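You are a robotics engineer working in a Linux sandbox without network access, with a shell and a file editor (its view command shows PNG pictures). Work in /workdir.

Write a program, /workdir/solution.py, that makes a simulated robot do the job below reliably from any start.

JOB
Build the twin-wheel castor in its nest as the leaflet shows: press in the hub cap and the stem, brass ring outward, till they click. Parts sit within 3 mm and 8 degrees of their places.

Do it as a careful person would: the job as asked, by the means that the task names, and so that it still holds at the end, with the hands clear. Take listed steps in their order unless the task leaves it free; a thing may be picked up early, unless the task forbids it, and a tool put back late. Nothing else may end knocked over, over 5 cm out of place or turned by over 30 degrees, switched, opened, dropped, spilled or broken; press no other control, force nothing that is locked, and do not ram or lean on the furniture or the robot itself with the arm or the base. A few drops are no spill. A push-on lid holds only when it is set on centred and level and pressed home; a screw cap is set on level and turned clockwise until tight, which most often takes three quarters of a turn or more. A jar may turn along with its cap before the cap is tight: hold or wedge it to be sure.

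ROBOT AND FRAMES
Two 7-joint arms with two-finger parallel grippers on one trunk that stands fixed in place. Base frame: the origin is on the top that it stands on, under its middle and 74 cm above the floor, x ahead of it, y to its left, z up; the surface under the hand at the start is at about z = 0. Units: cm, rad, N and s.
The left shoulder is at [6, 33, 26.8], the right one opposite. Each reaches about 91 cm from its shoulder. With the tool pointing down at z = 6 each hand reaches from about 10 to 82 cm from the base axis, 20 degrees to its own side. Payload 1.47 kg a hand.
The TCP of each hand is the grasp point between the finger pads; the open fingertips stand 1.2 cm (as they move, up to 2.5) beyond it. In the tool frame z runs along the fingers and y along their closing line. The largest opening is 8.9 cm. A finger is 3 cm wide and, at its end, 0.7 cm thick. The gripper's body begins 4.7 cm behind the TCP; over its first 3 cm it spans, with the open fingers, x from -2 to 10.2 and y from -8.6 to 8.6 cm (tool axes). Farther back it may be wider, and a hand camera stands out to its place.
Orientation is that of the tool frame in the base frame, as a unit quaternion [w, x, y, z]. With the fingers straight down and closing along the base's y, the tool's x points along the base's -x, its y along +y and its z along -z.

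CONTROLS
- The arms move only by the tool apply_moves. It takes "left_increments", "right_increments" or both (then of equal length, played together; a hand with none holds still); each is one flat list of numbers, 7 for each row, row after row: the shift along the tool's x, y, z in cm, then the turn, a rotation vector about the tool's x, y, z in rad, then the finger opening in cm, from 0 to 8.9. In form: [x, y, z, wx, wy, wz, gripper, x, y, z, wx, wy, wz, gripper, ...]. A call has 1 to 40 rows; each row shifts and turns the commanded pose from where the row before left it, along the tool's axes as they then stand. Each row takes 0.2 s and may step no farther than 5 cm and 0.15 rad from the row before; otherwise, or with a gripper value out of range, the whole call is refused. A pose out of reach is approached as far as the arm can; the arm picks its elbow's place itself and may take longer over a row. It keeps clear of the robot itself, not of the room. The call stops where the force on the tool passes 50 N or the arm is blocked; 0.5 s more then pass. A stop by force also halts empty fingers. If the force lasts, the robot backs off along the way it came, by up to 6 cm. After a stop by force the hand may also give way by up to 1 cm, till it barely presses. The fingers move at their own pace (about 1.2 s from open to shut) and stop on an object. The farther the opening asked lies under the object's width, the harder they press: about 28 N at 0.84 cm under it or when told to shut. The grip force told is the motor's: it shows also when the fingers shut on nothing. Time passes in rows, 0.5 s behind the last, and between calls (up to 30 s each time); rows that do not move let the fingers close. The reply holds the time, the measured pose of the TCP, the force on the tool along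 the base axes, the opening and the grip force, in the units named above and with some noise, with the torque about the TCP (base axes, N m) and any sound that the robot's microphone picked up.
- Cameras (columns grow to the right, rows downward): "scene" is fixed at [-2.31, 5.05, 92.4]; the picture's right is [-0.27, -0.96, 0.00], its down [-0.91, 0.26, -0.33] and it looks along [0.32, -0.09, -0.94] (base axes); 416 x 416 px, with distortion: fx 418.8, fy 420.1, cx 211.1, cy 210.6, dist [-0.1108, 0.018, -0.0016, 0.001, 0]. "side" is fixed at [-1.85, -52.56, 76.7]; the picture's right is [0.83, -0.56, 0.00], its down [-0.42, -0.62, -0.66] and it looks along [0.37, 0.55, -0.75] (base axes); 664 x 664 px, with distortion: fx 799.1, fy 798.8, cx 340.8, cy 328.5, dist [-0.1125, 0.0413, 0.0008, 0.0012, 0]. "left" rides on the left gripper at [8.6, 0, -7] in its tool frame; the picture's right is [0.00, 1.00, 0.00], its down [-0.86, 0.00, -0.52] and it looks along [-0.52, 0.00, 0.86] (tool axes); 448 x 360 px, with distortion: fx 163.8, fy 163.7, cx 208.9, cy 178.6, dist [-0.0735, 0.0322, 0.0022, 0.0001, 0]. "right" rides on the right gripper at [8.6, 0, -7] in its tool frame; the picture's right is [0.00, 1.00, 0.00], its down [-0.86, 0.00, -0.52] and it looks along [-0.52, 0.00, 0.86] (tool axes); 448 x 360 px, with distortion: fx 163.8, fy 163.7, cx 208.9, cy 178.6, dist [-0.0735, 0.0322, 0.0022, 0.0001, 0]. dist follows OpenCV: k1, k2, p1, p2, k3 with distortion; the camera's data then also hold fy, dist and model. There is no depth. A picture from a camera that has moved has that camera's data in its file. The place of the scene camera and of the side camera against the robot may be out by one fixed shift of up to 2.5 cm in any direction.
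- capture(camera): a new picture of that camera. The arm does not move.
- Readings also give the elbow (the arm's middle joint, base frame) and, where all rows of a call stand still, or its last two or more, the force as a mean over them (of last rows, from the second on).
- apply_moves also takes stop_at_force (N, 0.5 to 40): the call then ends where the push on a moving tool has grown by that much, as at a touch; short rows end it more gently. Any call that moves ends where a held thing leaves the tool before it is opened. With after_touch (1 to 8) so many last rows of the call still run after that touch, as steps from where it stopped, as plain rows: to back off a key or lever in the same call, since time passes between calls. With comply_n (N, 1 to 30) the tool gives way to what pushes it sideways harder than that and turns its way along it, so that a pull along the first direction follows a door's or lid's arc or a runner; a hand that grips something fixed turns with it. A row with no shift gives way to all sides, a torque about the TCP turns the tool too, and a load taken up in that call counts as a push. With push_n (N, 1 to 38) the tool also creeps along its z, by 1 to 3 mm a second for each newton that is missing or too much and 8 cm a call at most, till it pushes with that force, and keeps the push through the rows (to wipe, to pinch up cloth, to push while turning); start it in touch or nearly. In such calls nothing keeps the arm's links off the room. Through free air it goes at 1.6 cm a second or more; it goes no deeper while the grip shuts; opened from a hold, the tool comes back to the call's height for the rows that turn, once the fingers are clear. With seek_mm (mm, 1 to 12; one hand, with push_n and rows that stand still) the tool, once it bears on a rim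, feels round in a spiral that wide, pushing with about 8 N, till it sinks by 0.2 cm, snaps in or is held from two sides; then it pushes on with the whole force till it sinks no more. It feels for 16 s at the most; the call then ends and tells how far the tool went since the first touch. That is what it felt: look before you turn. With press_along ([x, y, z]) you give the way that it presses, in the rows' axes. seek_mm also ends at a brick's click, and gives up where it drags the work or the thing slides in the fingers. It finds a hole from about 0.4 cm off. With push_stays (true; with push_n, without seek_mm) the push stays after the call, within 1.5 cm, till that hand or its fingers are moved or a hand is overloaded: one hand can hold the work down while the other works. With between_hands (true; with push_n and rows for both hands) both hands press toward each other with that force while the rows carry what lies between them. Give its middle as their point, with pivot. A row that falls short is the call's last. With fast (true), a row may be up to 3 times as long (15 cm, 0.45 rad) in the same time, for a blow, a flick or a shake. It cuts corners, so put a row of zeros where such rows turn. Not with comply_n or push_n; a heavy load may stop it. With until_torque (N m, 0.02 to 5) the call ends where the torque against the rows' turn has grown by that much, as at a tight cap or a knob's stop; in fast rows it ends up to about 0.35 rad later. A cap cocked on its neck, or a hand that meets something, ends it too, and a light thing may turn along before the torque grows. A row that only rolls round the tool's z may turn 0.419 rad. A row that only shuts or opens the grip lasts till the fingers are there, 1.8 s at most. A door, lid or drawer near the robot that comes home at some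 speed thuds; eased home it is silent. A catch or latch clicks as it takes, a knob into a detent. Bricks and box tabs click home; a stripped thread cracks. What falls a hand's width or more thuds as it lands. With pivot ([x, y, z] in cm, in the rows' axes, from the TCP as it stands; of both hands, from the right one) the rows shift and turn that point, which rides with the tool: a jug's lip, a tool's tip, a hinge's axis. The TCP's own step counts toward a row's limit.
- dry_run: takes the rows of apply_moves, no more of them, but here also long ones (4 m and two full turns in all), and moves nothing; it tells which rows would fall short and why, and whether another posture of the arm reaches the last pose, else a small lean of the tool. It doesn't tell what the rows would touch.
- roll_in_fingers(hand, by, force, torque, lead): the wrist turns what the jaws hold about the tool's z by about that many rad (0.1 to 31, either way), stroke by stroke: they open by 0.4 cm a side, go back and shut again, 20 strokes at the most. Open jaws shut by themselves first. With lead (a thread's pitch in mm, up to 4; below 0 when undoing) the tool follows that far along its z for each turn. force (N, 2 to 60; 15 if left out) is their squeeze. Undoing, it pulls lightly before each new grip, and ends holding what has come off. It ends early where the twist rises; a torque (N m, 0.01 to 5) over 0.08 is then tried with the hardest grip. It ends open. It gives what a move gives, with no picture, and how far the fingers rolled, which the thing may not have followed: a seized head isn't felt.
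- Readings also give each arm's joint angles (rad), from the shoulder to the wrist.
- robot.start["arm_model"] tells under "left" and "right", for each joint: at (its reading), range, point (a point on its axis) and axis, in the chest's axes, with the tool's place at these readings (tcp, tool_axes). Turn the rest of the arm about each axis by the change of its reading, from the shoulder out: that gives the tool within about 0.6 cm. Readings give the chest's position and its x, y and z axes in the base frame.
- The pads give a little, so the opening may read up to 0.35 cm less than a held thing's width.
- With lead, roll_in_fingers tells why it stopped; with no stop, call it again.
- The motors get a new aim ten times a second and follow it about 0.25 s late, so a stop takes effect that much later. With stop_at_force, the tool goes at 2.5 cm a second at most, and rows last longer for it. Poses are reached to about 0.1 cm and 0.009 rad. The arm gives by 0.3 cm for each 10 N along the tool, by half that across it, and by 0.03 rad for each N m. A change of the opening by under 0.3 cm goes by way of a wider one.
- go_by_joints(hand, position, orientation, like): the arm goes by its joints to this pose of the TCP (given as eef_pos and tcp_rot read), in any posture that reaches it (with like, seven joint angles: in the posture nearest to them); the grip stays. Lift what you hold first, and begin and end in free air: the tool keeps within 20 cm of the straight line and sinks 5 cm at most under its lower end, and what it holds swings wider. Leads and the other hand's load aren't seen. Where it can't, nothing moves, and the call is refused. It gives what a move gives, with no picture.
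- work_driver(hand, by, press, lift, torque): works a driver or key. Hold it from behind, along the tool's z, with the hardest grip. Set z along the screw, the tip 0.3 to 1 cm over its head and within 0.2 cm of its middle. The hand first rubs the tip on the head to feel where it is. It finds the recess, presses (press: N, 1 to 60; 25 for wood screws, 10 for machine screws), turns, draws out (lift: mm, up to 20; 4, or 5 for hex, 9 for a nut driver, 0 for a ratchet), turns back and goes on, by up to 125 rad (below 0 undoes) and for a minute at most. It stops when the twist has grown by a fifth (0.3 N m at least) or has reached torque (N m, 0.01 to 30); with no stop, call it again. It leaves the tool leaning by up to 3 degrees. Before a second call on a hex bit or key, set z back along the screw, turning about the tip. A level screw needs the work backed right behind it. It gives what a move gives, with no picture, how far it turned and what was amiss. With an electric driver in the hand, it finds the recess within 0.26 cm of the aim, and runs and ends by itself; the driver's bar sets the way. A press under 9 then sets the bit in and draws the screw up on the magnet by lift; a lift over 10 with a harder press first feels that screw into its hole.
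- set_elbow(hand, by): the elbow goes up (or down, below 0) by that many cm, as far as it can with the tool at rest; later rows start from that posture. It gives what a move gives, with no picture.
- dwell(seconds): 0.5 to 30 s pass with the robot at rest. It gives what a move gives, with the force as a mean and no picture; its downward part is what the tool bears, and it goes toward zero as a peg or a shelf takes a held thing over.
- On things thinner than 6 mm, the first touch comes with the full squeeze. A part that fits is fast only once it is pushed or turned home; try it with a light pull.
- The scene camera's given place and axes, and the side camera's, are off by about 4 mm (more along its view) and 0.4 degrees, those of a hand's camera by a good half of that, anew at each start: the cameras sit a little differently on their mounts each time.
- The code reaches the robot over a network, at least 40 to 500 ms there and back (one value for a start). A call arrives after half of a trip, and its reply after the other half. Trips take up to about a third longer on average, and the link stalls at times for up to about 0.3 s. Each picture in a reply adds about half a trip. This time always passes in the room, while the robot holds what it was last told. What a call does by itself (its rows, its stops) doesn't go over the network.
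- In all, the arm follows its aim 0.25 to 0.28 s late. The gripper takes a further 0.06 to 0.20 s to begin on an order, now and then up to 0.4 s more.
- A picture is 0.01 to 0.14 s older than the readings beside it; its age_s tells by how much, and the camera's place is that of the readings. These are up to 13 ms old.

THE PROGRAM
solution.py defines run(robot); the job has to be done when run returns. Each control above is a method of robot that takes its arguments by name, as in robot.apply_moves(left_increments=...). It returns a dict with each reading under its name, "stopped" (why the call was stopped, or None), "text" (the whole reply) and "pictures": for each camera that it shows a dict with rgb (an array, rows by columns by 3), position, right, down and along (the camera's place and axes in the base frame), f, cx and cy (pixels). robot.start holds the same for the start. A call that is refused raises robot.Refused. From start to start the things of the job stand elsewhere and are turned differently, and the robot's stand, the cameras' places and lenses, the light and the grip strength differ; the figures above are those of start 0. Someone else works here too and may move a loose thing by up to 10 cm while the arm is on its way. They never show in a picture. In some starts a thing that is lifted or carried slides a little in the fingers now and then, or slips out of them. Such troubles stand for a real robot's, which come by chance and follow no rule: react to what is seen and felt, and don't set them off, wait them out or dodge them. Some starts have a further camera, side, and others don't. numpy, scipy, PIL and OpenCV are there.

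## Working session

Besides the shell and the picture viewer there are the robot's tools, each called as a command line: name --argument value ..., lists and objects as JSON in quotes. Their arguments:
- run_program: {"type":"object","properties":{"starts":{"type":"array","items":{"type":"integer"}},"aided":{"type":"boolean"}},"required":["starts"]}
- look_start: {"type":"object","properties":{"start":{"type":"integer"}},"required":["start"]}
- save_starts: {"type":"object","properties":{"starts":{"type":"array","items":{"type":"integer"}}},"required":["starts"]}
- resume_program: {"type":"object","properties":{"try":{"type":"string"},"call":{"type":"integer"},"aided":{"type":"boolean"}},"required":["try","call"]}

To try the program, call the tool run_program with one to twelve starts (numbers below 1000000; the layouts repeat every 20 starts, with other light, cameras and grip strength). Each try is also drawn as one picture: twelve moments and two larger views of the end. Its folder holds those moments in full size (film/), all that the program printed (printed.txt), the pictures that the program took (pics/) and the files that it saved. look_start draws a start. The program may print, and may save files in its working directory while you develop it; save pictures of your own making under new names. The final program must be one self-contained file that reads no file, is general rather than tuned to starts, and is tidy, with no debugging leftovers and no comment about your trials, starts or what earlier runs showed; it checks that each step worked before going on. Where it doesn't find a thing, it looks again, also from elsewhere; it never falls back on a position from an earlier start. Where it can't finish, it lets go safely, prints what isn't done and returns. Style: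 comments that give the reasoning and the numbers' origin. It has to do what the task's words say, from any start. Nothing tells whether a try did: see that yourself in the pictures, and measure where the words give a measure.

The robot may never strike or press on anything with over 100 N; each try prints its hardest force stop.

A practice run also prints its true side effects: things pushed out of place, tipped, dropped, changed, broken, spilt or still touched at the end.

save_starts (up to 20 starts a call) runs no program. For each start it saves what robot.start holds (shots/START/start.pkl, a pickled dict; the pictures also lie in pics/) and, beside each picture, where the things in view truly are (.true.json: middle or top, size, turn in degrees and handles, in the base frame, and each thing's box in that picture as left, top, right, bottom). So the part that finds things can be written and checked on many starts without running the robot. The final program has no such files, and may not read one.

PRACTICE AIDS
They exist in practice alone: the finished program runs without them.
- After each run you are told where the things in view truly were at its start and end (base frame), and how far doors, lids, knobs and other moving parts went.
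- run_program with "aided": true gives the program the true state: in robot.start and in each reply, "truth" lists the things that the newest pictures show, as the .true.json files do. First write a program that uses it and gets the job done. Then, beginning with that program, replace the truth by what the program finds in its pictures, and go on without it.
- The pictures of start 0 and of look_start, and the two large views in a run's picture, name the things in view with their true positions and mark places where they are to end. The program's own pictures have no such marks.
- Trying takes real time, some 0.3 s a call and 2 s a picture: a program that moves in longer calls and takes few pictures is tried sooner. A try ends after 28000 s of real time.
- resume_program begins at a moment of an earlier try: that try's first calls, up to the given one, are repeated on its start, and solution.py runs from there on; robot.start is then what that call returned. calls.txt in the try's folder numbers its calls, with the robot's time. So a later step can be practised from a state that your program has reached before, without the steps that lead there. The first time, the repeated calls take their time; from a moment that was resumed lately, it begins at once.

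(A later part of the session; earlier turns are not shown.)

View /workdir/v/ring108b.png

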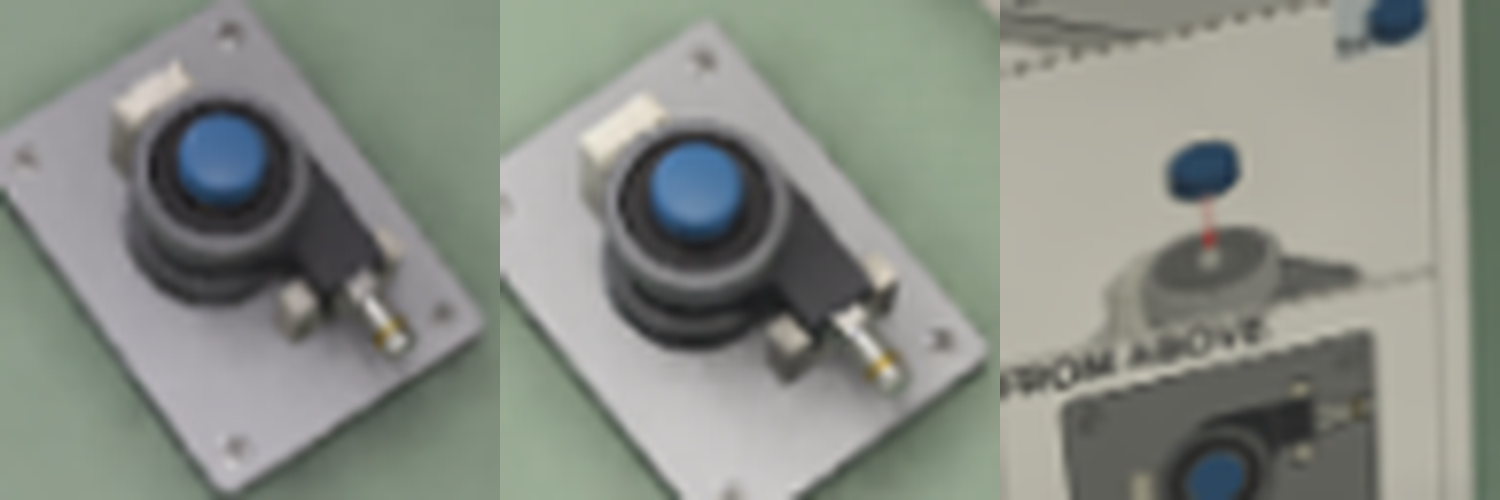

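run_program --starts '[112,113,114,115,116,117,118,119,1020,1021,1022,1023]' --aided false

```text
start 112: the program ran to its end; ended at 671 s after 360 calls; force stops 0; side effects: none; picture: runs/046_start112/film.png
truly, at the start (base frame, cm): axle pin middle [28.3, 32.0, 3.0], turned 145.0 degrees; tyred wheel middle [46.9, 29.0, 0.8], turned 166.0 degrees; tyred wheel middle [22.5, -27.8, 0.8], turned 156.0 degrees; castor fork middle [35.3, 26.6, 0.9], turned 105.0 degrees; hub cap middle [26.3, -13.6, 0.6], turned -29.0 degrees; castor stem middle [27.1, -5.1, 0.7], turned 12.0 degrees; leaflet middle [49.8, -4.9, 13.3], turned -98.0 degrees
truly, at the end (base frame, cm): axle pin middle [33.0, 2.1, 3.7], turned 100.0 degrees; tyred wheel middle [33.0, 2.1, 2.0], turned 76.0 degrees; tyred wheel middle [33.0, 2.1, 5.3], turned 145.0 degrees; castor fork middle [33.5, 0.9, 3.6], turned 97.0 degrees; hub cap middle [33.0, 2.1, 6.7], turned 46.0 degrees; castor stem middle [34.7, -2.6, 3.6], turned -1.0 degrees
Step 6: the fingers shut at 0.0 cm, not on the stem.
Step 6: the stem slipped out of the fingers.
The castor is built.

start 113: the program ran to its end; ended at 470 s after 328 calls; force stops 0; side effects: none; picture: runs/046_start113/film.png
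truly, at the start (base frame, cm): axle pin middle [26.1, 6.4, 3.0], turned -156.0 degrees; tyred wheel middle [31.6, 26.1, 0.8], turned 91.0 degrees; tyred wheel middle [12.8, 2.8, 0.8], turned 22.0 degrees; castor fork middle [18.8, 41.3, 0.9], turned 152.0 degrees; hub cap middle [37.2, -14.1, 0.6], turned -68.0 degrees; castor stem middle [36.0, -3.4, 0.7], turned -42.0 degrees; leaflet middle [54.3, 23.4, 13.3], turned -75.0 degrees
truly, at the end (base frame, cm): axle pin middle [28.0, 17.1, 3.7], turned 171.0 degrees; tyred wheel middle [28.0, 17.1, 5.3], turned 95.0 degrees; tyred wheel middle [28.0, 17.1, 2.0], turned 59.0 degrees; castor fork middle [28.4, 15.9, 3.6], turned 100.0 degrees; hub cap middle [28.0, 17.1, 6.7], turned -11.0 degrees; castor stem middle [29.7, 12.4, 3.6], turned 0.0 degrees
Step 3: the left hand can't get where it has to go.
Step 3: room had to be made to take the fork.
The castor is built.

start 114: the program ran to its end; ended at 528 s after 339 calls; force stops 0; side effects: none; picture: runs/046_start114/film.png
truly, at the start (base frame, cm): axle pin middle [13.7, 16.1, 3.0], turned 168.0 degrees; tyred wheel middle [27.2, 15.7, 0.8], turned 176.0 degrees; tyred wheel middle [26.6, -2.8, 0.8], turned -102.0 degrees; castor fork middle [35.8, 30.5, 0.9], turned 133.0 degrees; hub cap middle [25.8, 7.2, 0.6], turned 1.0 degrees; castor stem middle [40.2, 2.9, 0.7], turned -25.0 degrees; leaflet middle [54.3, 12.7, 13.3], turned -87.0 degrees
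truly, at the end (base frame, cm): axle pin middle [32.9, 7.1, 3.7], turned -167.0 degrees; tyred wheel middle [32.9, 7.1, 5.3], turned 117.0 degrees; tyred wheel middle [32.9, 7.1, 2.0], turned -75.0 degrees; castor fork middle [33.4, 5.9, 3.6], turned 99.0 degrees; hub cap middle [32.9, 7.1, 6.7], turned -36.0 degrees; castor stem middle [34.8, 2.5, 3.6], turned 1.0 degrees
Step 5: the fingers shut at 0.0 cm, not on the hub cap.
Step 6: room had to be made to take the stem.
The castor is built.

start 115: the program ran to its end; ended at 346 s after 252 calls; force stops 0; side effects: none; picture: runs/046_start115/film.png
truly, at the start (base frame, cm): axle pin middle [10.2, 11.9, 3.0], turned -68.0 degrees; tyred wheel middle [25.3, 5.5, 0.8], turned -90.0 degrees; tyred wheel middle [15.5, -8.3, 0.8], turned 99.0 degrees; castor fork middle [24.3, 17.5, 0.9], turned 151.0 degrees; hub cap middle [22.7, -6.6, 0.6], turned -80.0 degrees; castor stem middle [29.3, -7.5, 0.7], turned -34.0 degrees; leaflet middle [53.8, -9.2, 13.3], turned -77.0 degrees
truly, at the end (base frame, cm): axle pin middle [33.0, 2.1, 3.7], turned -83.0 degrees; tyred wheel middle [33.0, 2.1, 2.0], turned -178.0 degrees; tyred wheel middle [32.9, 2.1, 5.3], turned 122.0 degrees; castor fork middle [33.4, 0.9, 3.6], turned 96.0 degrees; hub cap middle [33.0, 2.1, 6.7], turned -35.0 degrees; castor stem middle [34.7, -2.6, 3.6], turned 0.0 degrees
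The castor is built.

start 116: the program ran to its end; ended at 436 s after 263 calls; force stops 0; side effects: none; picture: runs/046_start116/film.png
truly, at the start (base frame, cm): axle pin middle [41.7, 0.0, 3.0], turned -67.0 degrees; tyred wheel middle [32.0, 10.6, 0.8], turned 178.0 degrees; tyred wheel middle [38.6, -23.2, 0.8], turned 61.0 degrees; castor fork middle [37.1, 24.4, 0.9], turned 90.0 degrees; hub cap middle [23.7, -8.2, 0.6], turned 151.0 degrees; castor stem middle [35.1, -15.6, 0.7], turned 17.0 degrees; leaflet middle [60.6, 2.7, 13.3], turned -78.0 degrees
truly, at the end (base frame, cm): axle pin middle [33.0, 2.1, 3.7], turned -113.0 degrees; tyred wheel middle [32.9, 2.0, 5.3], turned -180.0 degrees; tyred wheel middle [32.9, 2.1, 2.0], turned 122.0 degrees; castor fork middle [33.4, 0.9, 3.6], turned 97.0 degrees; hub cap middle [33.0, 2.1, 6.7], turned -166.0 degrees; castor stem middle [34.7, -2.6, 3.6], turned 0.0 degrees
The castor is built.

start 117: the program ran to its end; ended at 483 s after 279 calls; force stops 0; side effects: none; picture: runs/046_start117/film.png
truly, at the start (base frame, cm): axle pin middle [24.6, -6.6, 3.0], turned -124.0 degrees; tyred wheel middle [40.2, -20.7, 0.8], turned 163.0 degrees; tyred wheel middle [41.1, -6.5, 0.8], turned -112.0 degrees; castor fork middle [32.9, 10.0, 0.9], turned 136.0 degrees; hub cap middle [15.5, 0.1, 0.6], turned -43.0 degrees; castor stem middle [24.5, -16.5, 0.7], turned 3.0 degrees; leaflet middle [58.7, -9.3, 13.3], turned -95.0 degrees
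truly, at the end (base frame, cm): axle pin middle [33.0, -7.9, 3.7], turned -99.0 degrees; tyred wheel middle [33.0, -7.9, 2.0], turned -169.0 degrees; tyred wheel middle [33.0, -7.9, 5.3], turned -21.0 degrees; castor fork middle [33.5, -9.1, 3.6], turned 99.0 degrees; hub cap middle [33.0, -7.9, 6.7], turned 14.0 degrees; castor stem middle [34.8, -12.6, 3.6], turned 0.0 degrees; swivel disc middle [34.9, 82.8, 0.4], turned -87.0 degrees
The castor is built.

start 118: the program ran to its end; ended at 354 s after 255 calls; force stops 0; side effects: none; picture: runs/046_start118/film.png
truly, at the start (base frame, cm): axle pin middle [21.6, 20.0, 3.0], turned 124.0 degrees; tyred wheel middle [33.7, 3.4, 0.8], turned 69.0 degrees; tyred wheel middle [27.8, -19.6, 0.8], turned -172.0 degrees; castor fork middle [31.3, 15.2, 0.9], turned 135.0 degrees; hub cap middle [16.5, -12.8, 0.6], turned 91.0 degrees; castor stem middle [33.9, -21.8, 0.7], turned -24.0 degrees; leaflet middle [58.4, -9.1, 13.3], turned -104.0 degrees
truly, at the end (base frame, cm): axle pin middle [33.0, -7.9, 3.7], turned 92.0 degrees; tyred wheel middle [32.9, -7.9, 2.0], turned 39.0 degrees; tyred wheel middle [32.9, -7.9, 5.3], turned 171.0 degrees; castor fork middle [33.4, -9.1, 3.6], turned 97.0 degrees; hub cap middle [33.0, -7.9, 6.7], turned 119.0 degrees; castor stem middle [34.7, -12.6, 3.6], turned 0.0 degrees
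The castor is built.

start 119: the program ran to its end; ended at 812 s after 470 calls; force stops 0; side effects: none; picture: runs/046_start119/film.png
truly, at the start (base frame, cm): axle pin middle [16.9, 29.6, 3.0], turned 43.0 degrees; tyred wheel middle [20.5, 6.7, 0.8], turned 31.0 degrees; tyred wheel middle [11.3, 0.2, 0.8], turned -128.0 degrees; castor fork middle [28.6, 21.9, 0.9], turned 158.0 degrees; hub cap middle [13.1, 17.9, 0.6], turned -132.0 degrees; castor stem middle [27.9, -3.2, 0.7], turned -14.0 degrees; leaflet middle [47.2, 2.5, 13.3], turned -95.0 degrees
truly, at the end (base frame, cm): axle pin middle [27.9, 7.1, 3.7], turned -11.0 degrees; tyred wheel middle [27.9, 7.1, 5.3], turned -57.0 degrees; tyred wheel middle [27.9, 7.1, 2.0], turned -125.0 degrees; castor fork middle [28.4, 5.9, 3.6], turned 101.0 degrees; hub cap middle [27.9, 7.1, 6.7], turned -120.0 degrees; castor stem middle [29.7, 2.4, 3.6], turned 0.0 degrees
Step 2: the wheel slipped out of the fingers.
Step 2: the wheel isn't where it was seen.
The castor is built.

start 1020: the program ran to its end; ended at 662 s after 430 calls; force stops 0; side effects: none; picture: runs/046_start1020/film.png
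truly, at the start (base frame, cm): axle pin middle [21.0, 4.9, 3.0], turned -33.0 degrees; tyred wheel middle [34.5, 5.7, 0.8], turned 59.0 degrees; tyred wheel middle [35.1, -17.9, 0.8], turned 167.0 degrees; castor fork middle [32.5, 16.7, 0.9], turned 112.0 degrees; hub cap middle [30.0, -29.6, 0.6], turned 143.0 degrees; castor stem middle [28.6, -24.1, 0.7], turned 3.0 degrees; leaflet middle [60.0, 1.8, 13.3], turned -85.0 degrees
truly, at the end (base frame, cm): axle pin middle [33.0, -2.9, 3.7], turned -34.0 degrees; tyred wheel middle [33.0, -2.9, 2.0], turned 57.0 degrees; tyred wheel middle [33.0, -3.0, 5.3], turned -124.0 degrees; castor fork middle [33.5, -4.1, 3.6], turned 97.0 degrees; hub cap middle [33.0, -2.9, 6.7], turned -82.0 degrees; castor stem middle [34.9, -7.6, 3.6], turned 1.0 degrees
Step 1: the axle pin slipped out of the fingers.
Step 3: the fork slipped out of the fingers.
The castor is built.

start 1021: the program ran to its end; ended at 360 s after 251 calls; force stops 0; side effects: none; picture: runs/046_start1021/film.png
truly, at the start (base frame, cm): axle pin middle [18.2, 15.8, 3.0], turned 61.0 degrees; tyred wheel middle [42.4, 27.2, 0.8], turned 153.0 degrees; tyred wheel middle [24.2, -8.8, 0.8], turned -25.0 degrees; castor fork middle [33.0, 38.6, 0.9], turned 87.0 degrees; hub cap middle [31.5, 20.7, 0.6], turned -150.0 degrees; castor stem middle [33.9, -6.4, 0.7], turned -12.0 degrees; leaflet middle [58.7, 13.0, 13.3], turned -92.0 degrees
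truly, at the end (base frame, cm): axle pin middle [33.0, 12.1, 3.7], turned 31.0 degrees; tyred wheel middle [33.0, 12.0, 2.0], turned 94.0 degrees; tyred wheel middle [33.0, 12.1, 5.3], turned 7.0 degrees; castor fork middle [33.5, 10.9, 3.6], turned 99.0 degrees; hub cap middle [33.0, 12.1, 6.7], turned -149.0 degrees; castor stem middle [34.8, 7.4, 3.6], turned 1.0 degrees
The castor is built.

start 1022: the program ran to its end; ended at 412 s after 280 calls; force stops 0; side effects: none; picture: runs/046_start1022/film.png
truly, at the start (base frame, cm): axle pin middle [16.7, 4.3, 3.0], turned 138.0 degrees; tyred wheel middle [33.8, 18.2, 0.8], turned 133.0 degrees; tyred wheel middle [10.5, -9.8, 0.8], turned -178.0 degrees; castor fork middle [17.0, 17.7, 0.9], turned 117.0 degrees; hub cap middle [21.6, -13.7, 0.6], turned 59.0 degrees; castor stem middle [10.0, -18.5, 0.7], turned -33.0 degrees; leaflet middle [49.8, -8.5, 13.3], turned -87.0 degrees
truly, at the end (base frame, cm): axle pin middle [23.0, -2.9, 3.7], turned 101.0 degrees; tyred wheel middle [22.9, -2.9, 2.0], turned 35.0 degrees; tyred wheel middle [23.0, -2.9, 5.3], turned -169.0 degrees; castor fork middle [23.4, -4.1, 3.6], turned 96.0 degrees; hub cap middle [23.0, -2.9, 6.7], turned 67.0 degrees; castor stem middle [24.7, -7.6, 3.6], turned 0.0 degrees; armrest sleeve middle [36.4, 87.5, 8.1], turned -87.0 degrees
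Step 6: room had to be made to take the stem.
The castor is built.

start 1023: the program ran to its end; ended at 600 s after 388 calls; force stops 0; side effects: none; picture: runs/046_start1023/film.png
truly, at the start (base frame, cm): axle pin middle [20.7, 18.7, 3.0], turned 61.0 degrees; tyred wheel middle [41.0, 4.7, 0.8], turned 147.0 degrees; tyred wheel middle [21.5, 6.8, 0.8], turned -139.0 degrees; castor fork middle [38.7, 22.2, 0.9], turned 74.0 degrees; hub cap middle [38.9, -16.0, 0.6], turned 51.0 degrees; castor stem middle [37.4, -6.3, 0.7], turned -43.0 degrees; leaflet middle [56.3, 11.9, 13.3], turned -91.0 degrees
truly, at the end (base frame, cm): axle pin middle [33.0, 2.1, 3.7], turned 32.0 degrees; tyred wheel middle [32.9, 2.1, 5.3], turned 55.0 degrees; tyred wheel middle [33.0, 2.1, 2.0], turned -154.0 degrees; castor fork middle [33.4, 0.9, 3.6], turned 96.0 degrees; hub cap middle [33.0, 2.1, 6.7], turned 111.0 degrees; castor stem middle [34.7, -2.6, 3.6], turned 0.0 degrees
Step 6: room had to be made to take the stem.
Step 6: the fingers shut at 1.6 cm, not on the stem.
Step 6: the stem slipped out of the fingers.
The castor is built.
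```

```bash
cd /workdir; sed -n 560,850p solution.py
```

```text
        if found.sum() < 10:
            return values, 0.0

        def misses(trial):
            return np.sum((view.project(place(trial)(edges.points)) - targets) * normals, 1)[found]

        def cost(trial):
            # Cauchy weighting, so that glints and neighbours count little.
            miss = misses(trial) / (0.25 * reach)
            return np.r_[np.sign(miss) * np.sqrt(np.log1p(miss ** 2)), (trial - start) / spread]

        values = least_squares(cost, values, method="lm", x_scale=np.array(spread, float), max_nfev=60).x
        agreement = np.sum(np.abs(misses(values)) < 0.8) / len(found)
    return values, agreement


# ------------------------------------------------------------ finding things

ON_ITS_BACK = 2.5                                # the tilt beyond which a part counts as upside down

# A fit's quality is the step of its cue across the outline: about 1 at best, 0 on the bare top.
# It is lower for the small parts, whose outlines blur into their insides.
LEAST_QUALITY = {PLATE: 0.4, WHEEL: 0.4, FORK: 0.4, CAP: 0.35, PIN: 0.3, STEM: 0.3}


class Sighting:
    """A shape's placement, how well it fitted, the pixels per cm at which it was seen, and the area it explains."""

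    def __init__(self, shape, pose, quality, scale, cover=0.0):
        self.shape, self.pose, self.quality, self.scale, self.cover = shape, pose, quality, scale, cover

    @property
    def middle(self):
        return self.pose(self.shape.middle)

    @property
    def body(self):
        return self.pose(self.shape.body)

    @property
    def tilt(self):
        """How far the part is tipped over, and the tool's heading at which pitching up would right it."""
        axis = self.pose.rot[:, 1 if self.shape is STEM else 2]
        if self.shape is WHEEL and axis[2] < 0:
            axis = -axis                         # both faces are alike
        tilt = abs(np.arcsin(axis[2])) if self.shape is STEM else np.arccos(axis[2])
        if self.shape is FORK and tilt > ON_ITS_BACK:
            axis = self.pose.rot[:, 1]           # over its neck's end, held by its parallel sides
        return tilt, np.arctan2(-axis[1], -axis[0])

    def overlaps(self, other):
        return np.linalg.norm((self.middle - other.middle)[:2]) < 0.75 * (self.shape.radius + other.shape.radius)


def contrast(view, shape, pose, shifts, usable):
    """For each pixel shift of the silhouette: how much more of the shape's cue lies inside than outside."""
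    edges = shape.edges(pose.inv(view.camera.pos))
    pixels, normals = view.in_picture(edges.only(edges.rim), pose)
    step = max(2.0, 0.3 * view.scale(pose.pos)) * normals
    inner, outer = pixels - step + shifts[:, None], pixels + step + shifts[:, None]
    cue = view.cues[shape.cue]
    seen = sample(usable, inner) * sample(usable, outer)
    return np.sum((sample(cue, inner) - sample(cue, outer)) * seen, 1) / np.maximum(seen.sum(1), 0.6 * len(pixels))


def locate(view, shape, around, within, usable=None, yaws=None, z=0.0):
    """The best placement of a shape that lies flat with its middle about `within` of `around`."""
    usable = view.open_view if usable is None else usable
    centre = np.r_[around[:2], z + shape.middle[2]]
    # A search on a 0.25 cm grid brings the outline within the edge fit's reach.
    count = int(np.ceil(within / 0.25))
    grid = patch(-within, within, -within, within, 0.0, within / count)
    shifts = view.project(centre + grid) - view.project(centre)
    best = (-np.inf, None)
    for yaw in shape.yaws if yaws is None else yaws:
        pose = Pose.flat(0, 0, yaw)
        pose = pose.moved(centre - pose(shape.middle))
        scores = contrast(view, shape, pose, shifts, usable)
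        if shape is STEM:
            scores += 0.5 * brassiness(view, pose, shifts)
        if scores.max() > best[0]:
            best = (scores.max(), np.r_[(pose.pos + grid[scores.argmax()])[:2], yaw])
    spread = (0.3, 0.3, 0.1 if len(shape.yaws) > 1 else 1e-4)
    reach = float(np.clip(0.3 * view.scale(centre), 1.5, 4.0))
    values, agreement = fit(view, shape, lambda v: Pose.flat(*v, z), best[1], spread, (reach, 2.0, 1.5))
    pose = Pose.flat(*values, z)
    quality = contrast(view, shape, pose, np.zeros((1, 2)), usable)[0] * (1 + agreement) / 2
    if shape is STEM:
        quality += brassiness(view, pose)[0]
    return Sighting(shape, pose, quality, view.scale(centre))


def brassiness(view, pose, shifts=np.zeros((1, 2))):
    """How much yellower a stem is at its ring's place than at the same place on its other end."""
    def yellow(y):
        colour = sample(view.image, view.project(pose([(x, y, STEM_AXIS + 0.5) for x in (-0.2, 0, 0.2)]))
                        + shifts[:, None]).mean(1)
        return -(colour @ LESS_BRASS) / (colour.mean(1) + 0.1)
    return np.clip(yellow(RING_AT) - yellow(-RING_AT), -0.5, 0.5)


def has_shank(view, pose):
    """Whether a blue disc is the pin's head: the shank cuts a notch into it and differs from both flanks."""
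    def blue(points):
        return sample(view.cues["blue"], view.project(points))

    def axis(low, high):
        return pose(at_height(np.zeros((12, 2)), np.linspace(low, high, 12)))

    disc = np.percentile(blue(pose(at_height(circle(0.8, 12)[0], PIN_HEAD))), 70)
    notch = 1 - blue(axis(0.55, 1.1)).mean() / max(disc, 0.1)
    side = unit(np.cross(view.camera.pos - pose.pos, pose.rot[:, 2]) + 1e-6)
    lanes = sample(view.image, view.project(axis(2.0, PIN_LENGTH)[:, None] + np.outer([-0.9, -0.2, 0, 0.2, 0.9], side)))
    apart = np.minimum(*(np.linalg.norm(lanes[:, 1:4] - lanes[:, k, None], axis=2) for k in (0, 4))).max(1)
    return notch + 1.5 * min(np.mean(apart * (1 - blue(axis(2.0, PIN_LENGTH)))), 0.3) > 0.7


def in_seat(view, shape, seat):
    """Whether a part is in its seat, by its edges and by a mark that the parts under it lack."""
    off, agreement = fit(view, shape, lambda off: seat.moved([*off, 0]), (0, 0), (0.3, 0.3))
    pose, marked = seat.moved([*off, 0]), True
    if shape is FORK:                            # its dark neck, which covers the light cradle
        marked = sample(view.cues["dim"], view.project(pose(patch(1.3, 2.4, -4.1, -2.6, FORK_HEIGHT)))).mean() > 0.8
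    elif shape is WHEEL:                         # its grey tyre, most of the way round its black hub
        hub, tyre = (sample(view.image, view.project(pose(at_height(circle(radius, 32)[0], WHEEL_HEIGHT)))) @ LIGHTER
                     for radius in (1.8, 2.27))
        marked = np.mean((tyre > 1.25 * hub) & (hub < 0.6)) > 0.55
    # Post and pin hide some of the outline.  The pocket's play and the camera's error come to 0.1 cm each.
    return marked and agreement > 0.4 and np.linalg.norm(off) < 0.22


class TopMap:
    """The table top as a grid of 0.25 cm cells, onto which a picture's cues can be laid."""
    CELL = 0.25
    x, y = np.meshgrid(np.arange(0, 66, CELL), np.arange(-56, 56, CELL), indexing="ij")

    @classmethod
    def of(cls, view, images, z):
        pixels = view.project(np.stack([cls.x, cls.y, np.full_like(cls.x, z)], -1)).astype(np.float32)
        return [cv2.remap(image, pixels[..., 0], pixels[..., 1], cv2.INTER_LINEAR) for image in images]

    @classmethod
    def mean_over(cls, values, weight, region, least):
        """At each cell, the weighted mean of the values over region(dx, dy) about it."""
        span = np.arange(-96, 97) * cls.CELL
        kernel = region(*np.meshgrid(span, span, indexing="ij")).astype(np.float32)
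        rows, columns = (np.abs(np.nonzero(kernel.any(axis))[0] - 96).max() for axis in (1, 0))
        kernel = kernel[96 - rows:97 + rows, 96 - columns:97 + columns] / kernel.sum()
        total, share = (cv2.filter2D(image, -1, kernel, borderType=cv2.BORDER_CONSTANT)
                        for image in (values * weight, weight))
        return total / np.maximum(share, least)

    @classmethod
    def peaks(cls, score, floor, count):
        found = np.argwhere((score == ndimage.maximum_filter(score, 9)) & (score > floor))
        found = found[np.argsort(-score[tuple(found.T)])][:count]
        return [np.array([cls.x[i, j], cls.y[i, j]]) for i, j in found]


def find_nest(view):
    """The plate is the one grey rectangle of its size with green all round it."""
    grey, seen = TopMap.of(view, (view.cues["grey"], view.open_view), PLATE_TOP)
    score = (TopMap.mean_over(grey, seen, lambda x, y: (abs(x) < 4) & (abs(y) < 5.8), 0.9)
             - TopMap.mean_over(grey, seen, lambda x, y: abs(np.maximum(abs(x) - 4.8, abs(y) - 6.6) - 1.2) < 0.6, 0.5))
    found = [locate(view, PLATE, peak, 1.5) for peak in TopMap.peaks(score, 0.35, 3)]
    return max(found, key=lambda sighting: sighting.quality, default=None)


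def find_leaflet(views, nest):
    """The middle of the leaflet's foot: a 42 cm line with green before it and paper behind."""
    grey = seen = 0
    for view in views:
        cue, weight = TopMap.of(view, (view.cues["grey"], view.clear_of([nest(PLATE.body)], 1)), 0.0)
        grey, seen = grey + cue * weight, seen + weight
    grey, seen = grey / np.maximum(seen, 1e-3), np.minimum(seen, 1) * (TopMap.x > 20)
    best = (0.35, None)
    for yaw in np.radians(np.arange(-30, 31, 1.5)):
        def strip(near, far, inner, outer):
            def region(x, y):
                depth, aside = x * np.cos(yaw) + y * np.sin(yaw), abs(y * np.cos(yaw) - x * np.sin(yaw))
                return (depth > near) & (depth < far) & (aside >= inner) & (aside < outer)
            return TopMap.mean_over(grey, seen, region, 0.5)
        half = LEAFLET_WIDTH / 2
        score = strip(0, 1.2, 0, half) - strip(-1.2, 0, 0, half) - 0.1 * strip(0, 1.2, half, half + 2)
        if score.max() > best[0]:
            best = (score.max(), Pose.flat(*TopMap.peaks(score, 0, 1)[0], yaw))
    return best[1]


def leaflet_points(pose):
    """The leaning face and the stand behind it, with margins for how well the foot is found."""
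    half = LEAFLET_WIDTH / 2 + 2
    points = patch(0, LEAFLET_DEPTH, -half, half, 0.0, 0.7)
    points[:, 2] = LEAFLET_HEIGHT * np.minimum(points[:, 0] / LEAFLET_RUN, 1) + 0.3
    return pose(points - [0.4, 0, 0])


def find_parts(view, hidden):
    """Every loose part that lies in a picture outside the convex point sets `hidden`."""
    usable, sightings = view.clear_of(hidden), []
    # Spots that have a cue inside a radius and lack it on a ring outside are tried with the shapes of that cue.
    for cue, radius, shapes, floor in (("blue", 1.0, (CAP, PIN), 0.25), ("dark", 2.0, (WHEEL, FORK), 0.35),
                                       ("grey", 1.0, (STEM,), 0.12)):
        values, seen = TopMap.of(view, (view.cues[cue], usable), 0.7)
        score = (TopMap.mean_over(values, seen, lambda x, y: np.hypot(x, y) < radius, 0.8)
                 - TopMap.mean_over(values, seen, lambda x, y: abs(np.hypot(x, y) - radius - 1.8) < 0.5, 0.5))
        for peak in TopMap.peaks(score, floor, 10):
            if any(np.linalg.norm(peak - known.middle[:2]) < known.shape.radius + 0.3 for known in sightings):
                continue
            best = identify(view, [locate(view, shape, peak, max(1.0, 0.6 * shape.radius), usable) for shape in shapes])
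            if best.quality > LEAST_QUALITY[best.shape] and not any(best.overlaps(known) for known in sightings):
                sightings.append(best)
    return sightings


def identify(view, guesses):
    """Chooses among the shapes that were fitted to one spot."""
    by_shape = {guess.shape: guess for guess in guesses}
    if PIN in by_shape:
        # Pin head and cap are the same blue disc; the shank tells them apart.
        return by_shape[PIN if has_shank(view, by_shape[PIN].pose) else CAP]
    return max(guesses, key=lambda guess: guess.quality)


# ------------------------------------------------------ finding a fallen part

def evidence(view, scene):
    """For each cue of a skin, a picture of how much speaks for it (1) or against it (-1)."""
    cues, on_plate = view.cues, view.hull(scene.plate, 1)
    usable = view.clear_of(scene.hidden() + [part.body for part in scene.later_parts()], 1)
    screws = [scene.nest(screw + at_height(circle(0.5, 8)[0], 0.0)) for screw in SCREWS]
    bare_top = ndimage.binary_erosion(view.hull(scene.plate[scene.plate[:, 2] > 0]), iterations=2)
    bare_top &= usable * view.clear_of(screws) > 0
    # The cap's bore is a small dark spot in the blue.
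    bore = cv2.morphologyEx(view.image[..., 2], cv2.MORPH_BLACKHAT, np.ones((11, 11))) / 0.4
    # Steel mirrors what is about it, and on the grey plate greyness tells nothing; but it stands out
    # from its surroundings.  So do the plate's own rim and screws, which are therefore left undecided.
    steel = np.where(on_plate, np.where(bare_top, view.odd_within(bare_top) / 0.2, 0.4),
                     np.maximum(1.4 * cues["grey"], view.odd_within(~on_plate & (usable > 0)) / 0.25))
    shares = {"blue": 1.4 * cues["blue"], "brass": 2 * cues["brass"], "bore": bore, "plain": 1 - bore,
              "dark": np.where(on_plate, cues["dim"], cues["dark"]), "steel": steel * (1 - cues["blue"])}
    return {cue: (2 * np.clip(share, 0, 1) - 1) * usable for cue, share in shares.items()}


def colour_spots(views, shape, scene):
    """Places, at any height up to the top of the work, that have a part's main cue in all views."""
    cue = shape.skins[0].cue
    radius = {"dark": 1.8, "blue": 0.7, "steel": 0.7}[cue]
    pictures = [evidence(view, scene)[cue] for view in views]
    heights, scores = np.arange(0.8, 8, 0.7), []
    for z in heights:
        maps = [TopMap.of(view, [picture], z)[0] for view, picture in zip(views, pictures)]
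        # One view alone doesn't tell the height, so it counts less than two that agree.
        mean = np.sum(maps, axis=0) / np.maximum(np.count_nonzero(maps, axis=0), 3).astype(np.float32)
        inside, around = (TopMap.mean_over(mean, np.ones_like(mean), region, 1.0) for region in
                          (lambda x, y: np.hypot(x, y) < radius, lambda x, y: abs(np.hypot(x, y) - radius - 2.5) < 0.5))
        scores.append(np.minimum(inside, -around) * scene.may_lie(TopMap.x, TopMap.y, z))
    scores = np.array(scores)
    return [np.r_[peak, heights[scores[:, TopMap.x[:, 0] == peak[0], TopMap.y[0] == peak[1]].argmax()]]
            for peak in TopMap.peaks(scores.max(0), 0.05, 4)]


def any_pose(views, shape, around, scene):
    """Breeds random poses till a part's skin covers most of its cues in every view; gives a Sighting."""
    pictures = [evidence(view, scene) for view in views]

    def score(places, turns):
        matrices, covered, shown = turns.as_matrix(), 0, 0
        for cue, points, areas in shape.skins:
            points = places[:, None] + np.einsum("nij,kj->nki", matrices, points - shape.middle)
            sunk = points[..., 2] < PLATE_TOP * scene.over_plate(points) - 0.15
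            for view, picture in zip(views, pictures):
                facing = np.maximum(np.einsum("ni,nij->nj", unit(view.camera.pos - places), matrices) @ areas.T, 0)
                values = np.where(sunk, -3, sample(picture[cue], view.project(points)))
                covered, shown = covered + np.sum(facing * values, 1), shown + facing.sum(1)
        return covered, covered / shown

    def breed(seed):
        random = np.random.default_rng(seed)
        places = around + random.normal(0, 0.5 * shape.radius + 0.5 * shape.middle[2], (2000, 3))
        turns = Rotation.from_quat(random.normal(size=(2000, 4)))
        for spread in np.geomspace(0.5, 0.03, 18):
            parents = np.tile(np.argsort(-score(places, turns)[0])[:50], 6)
            change = random.normal(0, spread, (len(parents), 6)) * (np.arange(len(parents)) >= 50)[:, None]
            places, turns = places[parents] + change[:, :3], Rotation.from_rotvec(change[:, 3:]) * turns[parents]
        covered, share = score(places[:1], turns[:1])
        pose = Pose(places[0], turns[0].as_matrix()) @ Pose(-shape.middle)
        return Sighting(shape, pose, share[0], views[0].scale(around), covered[0])

    return max(map(breed, range(5)), key=lambda sighting: sighting.cover)
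```

run_program --starts '[52004,7305,81206,33407,9108,640209,2710,15511,98712,4413,270014,6615]' --aided false

```text
start 52004: the program ran to its end; ended at 423 s after 280 calls; force stops 0; side effects: none; picture: runs/047_start52004/film.png
truly, at the start (base frame, cm): axle pin middle [21.1, -4.3, 3.0], turned 140.0 degrees; tyred wheel middle [19.8, 11.4, 0.8], turned -20.0 degrees; tyred wheel middle [38.6, 11.8, 0.8], turned 124.0 degrees; castor fork middle [31.9, 27.9, 0.9], turned 109.0 degrees; hub cap middle [22.1, -24.2, 0.6], turned -29.0 degrees; castor stem middle [26.9, -17.0, 0.7], turned 22.0 degrees; leaflet middle [55.0, -1.4, 13.3], turned -85.0 degrees
truly, at the end (base frame, cm): axle pin middle [33.0, 2.1, 3.7], turned 169.0 degrees; tyred wheel middle [33.0, 2.1, 2.0], turned -53.0 degrees; tyred wheel middle [33.0, 2.1, 5.3], turned 168.0 degrees; castor fork middle [33.4, 0.9, 3.6], turned 97.0 degrees; hub cap middle [33.0, 2.1, 6.7], turned -48.0 degrees; castor stem middle [34.7, -2.6, 3.6], turned 0.0 degrees
The castor is built.

start 7305: the program ran to its end; ended at 440 s after 279 calls; force stops 0; side effects: none; picture: runs/047_start7305/film.png
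truly, at the start (base frame, cm): axle pin middle [41.7, 11.9, 3.0], turned -123.0 degrees; tyred wheel middle [20.4, 18.6, 0.8], turned -86.0 degrees; tyred wheel middle [32.6, -33.6, 0.8], turned -11.0 degrees; castor fork middle [34.5, 21.0, 0.9], turned 95.0 degrees; hub cap middle [42.4, -12.9, 0.6], turned 178.0 degrees; castor stem middle [23.3, -18.0, 0.7], turned -20.0 degrees; leaflet middle [55.6, 8.0, 13.3], turned -90.0 degrees
truly, at the end (base frame, cm): axle pin middle [33.0, -2.9, 3.7], turned -169.0 degrees; tyred wheel middle [33.0, -2.9, 5.3], turned -117.0 degrees; tyred wheel middle [33.0, -2.9, 2.0], turned 79.0 degrees; castor fork middle [33.4, -4.1, 3.6], turned 95.0 degrees; hub cap middle [33.0, -2.9, 6.7], turned 101.0 degrees; castor stem middle [34.7, -7.6, 3.6], turned 0.0 degrees
Step 4: the fingers shut at 0.0 cm, not on the wheel.
The castor is built.

start 81206: the program ran to its end; ended at 438 s after 254 calls; force stops 0; side effects: none; picture: runs/047_start81206/film.png
truly, at the start (base frame, cm): axle pin middle [19.3, 11.6, 3.0], turned -122.0 degrees; tyred wheel middle [25.8, 15.5, 0.8], turned -2.0 degrees; tyred wheel middle [23.3, -4.6, 0.8], turned -89.0 degrees; castor fork middle [24.6, 30.6, 0.9], turned 110.0 degrees; hub cap middle [36.5, 3.8, 0.6], turned -60.0 degrees; castor stem middle [35.5, -4.5, 0.7], turned 24.0 degrees; leaflet middle [58.0, 7.6, 13.3], turned -78.0 degrees
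truly, at the end (base frame, cm): axle pin middle [33.0, 12.1, 3.7], turned -140.0 degrees; tyred wheel middle [33.0, 12.0, 2.0], turned -94.0 degrees; tyred wheel middle [33.0, 12.1, 5.3], turned -58.0 degrees; castor fork middle [33.4, 10.9, 3.6], turned 97.0 degrees; hub cap middle [33.0, 12.1, 6.7], turned -63.0 degrees; castor stem middle [34.7, 7.4, 3.6], turned 0.0 degrees
The castor is built.

start 33407: the program ran to its end; ended at 461 s after 323 calls; force stops 0; side effects: none; picture: runs/047_start33407/film.png
truly, at the start (base frame, cm): axle pin middle [18.6, 10.9, 3.0], turned 27.0 degrees; tyred wheel middle [23.6, 17.8, 0.8], turned 47.0 degrees; tyred wheel middle [22.2, -14.4, 0.8], turned 36.0 degrees; castor fork middle [19.2, 31.0, 0.9], turned 111.0 degrees; hub cap middle [11.6, 11.9, 0.6], turned -65.0 degrees; castor stem middle [27.6, -2.2, 0.7], turned 1.0 degrees; leaflet middle [50.0, -3.0, 13.3], turned -72.0 degrees
truly, at the end (base frame, cm): axle pin middle [28.0, 7.1, 3.7], turned 11.0 degrees; tyred wheel middle [28.0, 7.1, 2.0], turned 15.0 degrees; tyred wheel middle [28.0, 7.1, 5.3], turned 78.0 degrees; castor fork middle [28.4, 5.9, 3.6], turned 96.0 degrees; hub cap middle [28.0, 7.1, 6.7], turned -67.0 degrees; castor stem middle [29.7, 2.4, 3.6], turned 0.0 degrees
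Step 3: room had to be made to take the fork.
Step 4: the fingers shut at 0.0 cm, not on the wheel.
The castor is built.

start 9108: the program ran to its end; ended at 396 s after 284 calls; force stops 0; side effects: none; picture: runs/047_start9108/film.png
truly, at the start (base frame, cm): axle pin middle [36.2, 10.8, 3.0], turned -118.0 degrees; tyred wheel middle [26.1, -7.6, 0.8], turned 25.0 degrees; tyred wheel middle [26.7, -17.8, 0.8], turned -83.0 degrees; castor fork middle [36.6, 21.6, 0.9], turned 135.0 degrees; hub cap middle [18.8, 0.0, 0.6], turned 49.0 degrees; castor stem middle [33.9, -9.9, 0.7], turned -2.0 degrees; leaflet middle [56.8, -4.5, 13.3], turned -88.0 degrees
truly, at the end (base frame, cm): axle pin middle [33.0, 2.1, 3.7], turned -165.0 degrees; tyred wheel middle [33.0, 2.1, 2.0], turned 68.0 degrees; tyred wheel middle [33.0, 2.0, 5.3], turned -19.0 degrees; castor fork middle [33.5, 0.9, 3.6], turned 99.0 degrees; hub cap middle [33.0, 2.1, 6.7], turned 32.0 degrees; castor stem middle [34.8, -2.6, 3.6], turned 1.0 degrees
The castor is built.

start 640209: the program ran to its end; ended at 522 s after 369 calls; force stops 0; side effects: none; picture: runs/047_start640209/film.png
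truly, at the start (base frame, cm): axle pin middle [23.7, 5.3, 3.0], turned -81.0 degrees; tyred wheel middle [19.0, 19.9, 0.8], turned 21.0 degrees; tyred wheel middle [25.2, -3.0, 0.8], turned -131.0 degrees; castor fork middle [28.5, 22.3, 0.9], turned 135.0 degrees; hub cap middle [35.4, -26.3, 0.6], turned 81.0 degrees; castor stem middle [25.8, -15.3, 0.7], turned -32.0 degrees; leaflet middle [53.6, -2.4, 13.3], turned -74.0 degrees
truly, at the end (base frame, cm): axle pin middle [32.9, 2.1, 3.7], turned -118.0 degrees; tyred wheel middle [32.9, 2.0, 5.3], turned 17.0 degrees; tyred wheel middle [32.9, 2.0, 2.0], turned -61.0 degrees; castor fork middle [33.4, 0.9, 3.6], turned 99.0 degrees; hub cap middle [32.9, 2.1, 6.7], turned 143.0 degrees; castor stem middle [34.7, -2.6, 3.6], turned 0.0 degrees
Step 5: the hub cap has slid in the fingers.
The castor is built.

start 2710: the program ran to its end; ended at 622 s after 382 calls; force stops 0; side effects: none; picture: runs/047_start2710/film.png
truly, at the start (base frame, cm): axle pin middle [40.7, 9.2, 3.0], turned 161.0 degrees; tyred wheel middle [42.8, -4.3, 0.8], turned -80.0 degrees; tyred wheel middle [15.8, -7.3, 0.8], turned -128.0 degrees; castor fork middle [29.5, 15.2, 0.9], turned 156.0 degrees; hub cap middle [41.7, -14.0, 0.6], turned 4.0 degrees; castor stem middle [32.8, -23.8, 0.7], turned -9.0 degrees; leaflet middle [59.7, -5.7, 13.3], turned -91.0 degrees
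truly, at the end (base frame, cm): axle pin middle [33.0, -7.9, 3.7], turned 100.0 degrees; tyred wheel middle [32.9, -7.9, 2.0], turned -144.0 degrees; tyred wheel middle [33.0, -8.0, 5.3], turned 62.0 degrees; castor fork middle [33.4, -9.1, 3.6], turned 98.0 degrees; hub cap middle [33.0, -7.9, 6.7], turned 92.0 degrees; castor stem middle [34.7, -12.6, 3.6], turned 0.0 degrees; armrest sleeve middle [46.4, 82.5, 8.1], turned -87.0 degrees; swivel disc middle [34.9, 82.8, 0.4], turned -87.0 degrees
Step 2: the fingers shut at 0.0 cm, not on the wheel.
Step 3: the fork isn't where it was seen.
Step 4: the wheel slipped out of the fingers.
The castor is built.

start 15511: the program ran to its end; ended at 435 s after 277 calls; force stops 0; side effects: none; picture: runs/047_start15511/film.png
truly, at the start (base frame, cm): axle pin middle [36.3, 22.2, 3.0], turned -164.0 degrees; tyred wheel middle [13.9, 7.7, 0.8], turned -115.0 degrees; tyred wheel middle [21.4, -29.6, 0.8], turned -90.0 degrees; castor fork middle [28.6, 12.4, 0.9], turned 79.0 degrees; hub cap middle [19.1, -10.3, 0.6], turned -63.0 degrees; castor stem middle [31.7, -7.4, 0.7], turned -38.0 degrees; leaflet middle [51.5, 8.7, 13.3], turned -91.0 degrees
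truly, at the end (base frame, cm): axle pin middle [27.9, 2.1, 3.7], turned 147.0 degrees; tyred wheel middle [27.9, 2.1, 2.0], turned -130.0 degrees; tyred wheel middle [27.9, 2.1, 5.3], turned -147.0 degrees; castor fork middle [28.4, 0.9, 3.6], turned 98.0 degrees; hub cap middle [27.9, 2.1, 6.7], turned -33.0 degrees; castor stem middle [29.7, -2.6, 3.6], turned 1.0 degrees
Step 3: the fingers shut at 0.0 cm, not on the fork.
The castor is built.

start 98712: the program ran to its end; ended at 805 s after 469 calls; force stops 0; side effects: none; picture: runs/047_start98712/film.png
truly, at the start (base frame, cm): axle pin middle [28.3, 32.0, 3.0], turned 145.0 degrees; tyred wheel middle [46.9, 29.0, 0.8], turned 166.0 degrees; tyred wheel middle [22.5, -27.8, 0.8], turned 156.0 degrees; castor fork middle [35.3, 26.6, 0.9], turned 105.0 degrees; hub cap middle [26.3, -13.6, 0.6], turned -29.0 degrees; castor stem middle [27.1, -5.1, 0.7], turned 12.0 degrees; leaflet middle [49.8, -4.9, 13.3], turned -98.0 degrees
truly, at the end (base frame, cm): axle pin middle [33.0, 2.1, 3.7], turned 79.0 degrees; tyred wheel middle [33.0, 2.1, 2.0], turned 76.0 degrees; tyred wheel middle [33.0, 2.0, 5.3], turned -145.0 degrees; castor fork middle [33.5, 0.9, 3.6], turned 98.0 degrees; hub cap middle [33.0, 2.1, 6.7], turned 1.0 degrees; castor stem middle [34.8, -2.6, 3.6], turned 1.0 degrees
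Step 4: the wheel slipped out of the fingers.
Step 4: the fingers shut at 0.0 cm, not on the wheel.
Step 4: the fingers shut at 0.0 cm, not on the wheel.
Step 4: the fingers shut at 0.0 cm, not on the wheel.
Step 6: room had to be made to take the stem.
The castor is built.

start 4413: the program ran to its end; ended at 486 s after 362 calls; force stops 0; side effects: none; picture: runs/047_start4413/film.png
truly, at the start (base frame, cm): axle pin middle [26.1, 6.4, 3.0], turned -156.0 degrees; tyred wheel middle [31.6, 26.1, 0.8], turned 91.0 degrees; tyred wheel middle [12.8, 2.8, 0.8], turned 22.0 degrees; castor fork middle [18.8, 41.3, 0.9], turned 152.0 degrees; hub cap middle [37.2, -14.1, 0.6], turned -68.0 degrees; castor stem middle [36.0, -3.4, 0.7], turned -42.0 degrees; leaflet middle [54.3, 23.4, 13.3], turned -75.0 degrees
truly, at the end (base frame, cm): axle pin middle [28.0, 17.1, 3.7], turned 169.0 degrees; tyred wheel middle [28.0, 17.1, 5.3], turned 92.0 degrees; tyred wheel middle [28.0, 17.1, 2.0], turned 59.0 degrees; castor fork middle [28.5, 15.9, 3.6], turned 98.0 degrees; hub cap middle [28.0, 17.1, 6.7], turned -9.0 degrees; castor stem middle [29.8, 12.5, 3.6], turned 1.0 degrees
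Step 3: room had to be made to take the fork.
The castor is built.

start 270014: the program ran to its end; ended at 529 s after 317 calls; force stops 0; side effects: none; picture: runs/047_start270014/film.png
truly, at the start (base frame, cm): axle pin middle [13.7, 16.1, 3.0], turned 168.0 degrees; tyred wheel middle [27.2, 15.7, 0.8], turned 176.0 degrees; tyred wheel middle [26.6, -2.8, 0.8], turned -102.0 degrees; castor fork middle [35.8, 30.5, 0.9], turned 133.0 degrees; hub cap middle [25.8, 7.2, 0.6], turned 1.0 degrees; castor stem middle [40.2, 2.9, 0.7], turned -25.0 degrees; leaflet middle [54.3, 12.7, 13.3], turned -87.0 degrees
truly, at the end (base frame, cm): axle pin middle [32.9, 7.1, 3.7], turned -167.0 degrees; tyred wheel middle [32.9, 7.1, 5.3], turned 117.0 degrees; tyred wheel middle [33.0, 7.1, 2.0], turned -63.0 degrees; castor fork middle [33.4, 5.9, 3.6], turned 98.0 degrees; hub cap middle [32.9, 7.1, 6.7], turned -93.0 degrees; castor stem middle [34.8, 2.5, 3.6], turned 1.0 degrees
Step 2: the fingers met something beside the wheel.
Step 6: room had to be made to take the stem.
The castor is built.

start 6615: the program ran to its end; ended at 559 s after 372 calls; force stops 0; side effects: none; picture: runs/047_start6615/film.png
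truly, at the start (base frame, cm): axle pin middle [10.2, 11.9, 3.0], turned -68.0 degrees; tyred wheel middle [25.3, 5.5, 0.8], turned -90.0 degrees; tyred wheel middle [15.5, -8.3, 0.8], turned 99.0 degrees; castor fork middle [24.3, 17.5, 0.9], turned 151.0 degrees; hub cap middle [22.7, -6.6, 0.6], turned -80.0 degrees; castor stem middle [29.3, -7.5, 0.7], turned -34.0 degrees; leaflet middle [53.8, -9.2, 13.3], turned -77.0 degrees
truly, at the end (base frame, cm): axle pin middle [33.0, 2.1, 3.7], turned -102.0 degrees; tyred wheel middle [33.0, 2.1, 5.3], turned -171.0 degrees; tyred wheel middle [33.0, 2.1, 2.0], turned 114.0 degrees; castor fork middle [33.5, 0.9, 3.6], turned 97.0 degrees; hub cap middle [33.0, 2.1, 6.7], turned -51.0 degrees; castor stem middle [34.7, -2.6, 3.6], turned 0.0 degrees
Step 1: the axle pin slipped out of the fingers.
Step 3: the fingers shut at 0.0 cm, not on the fork.
The castor is built.
```

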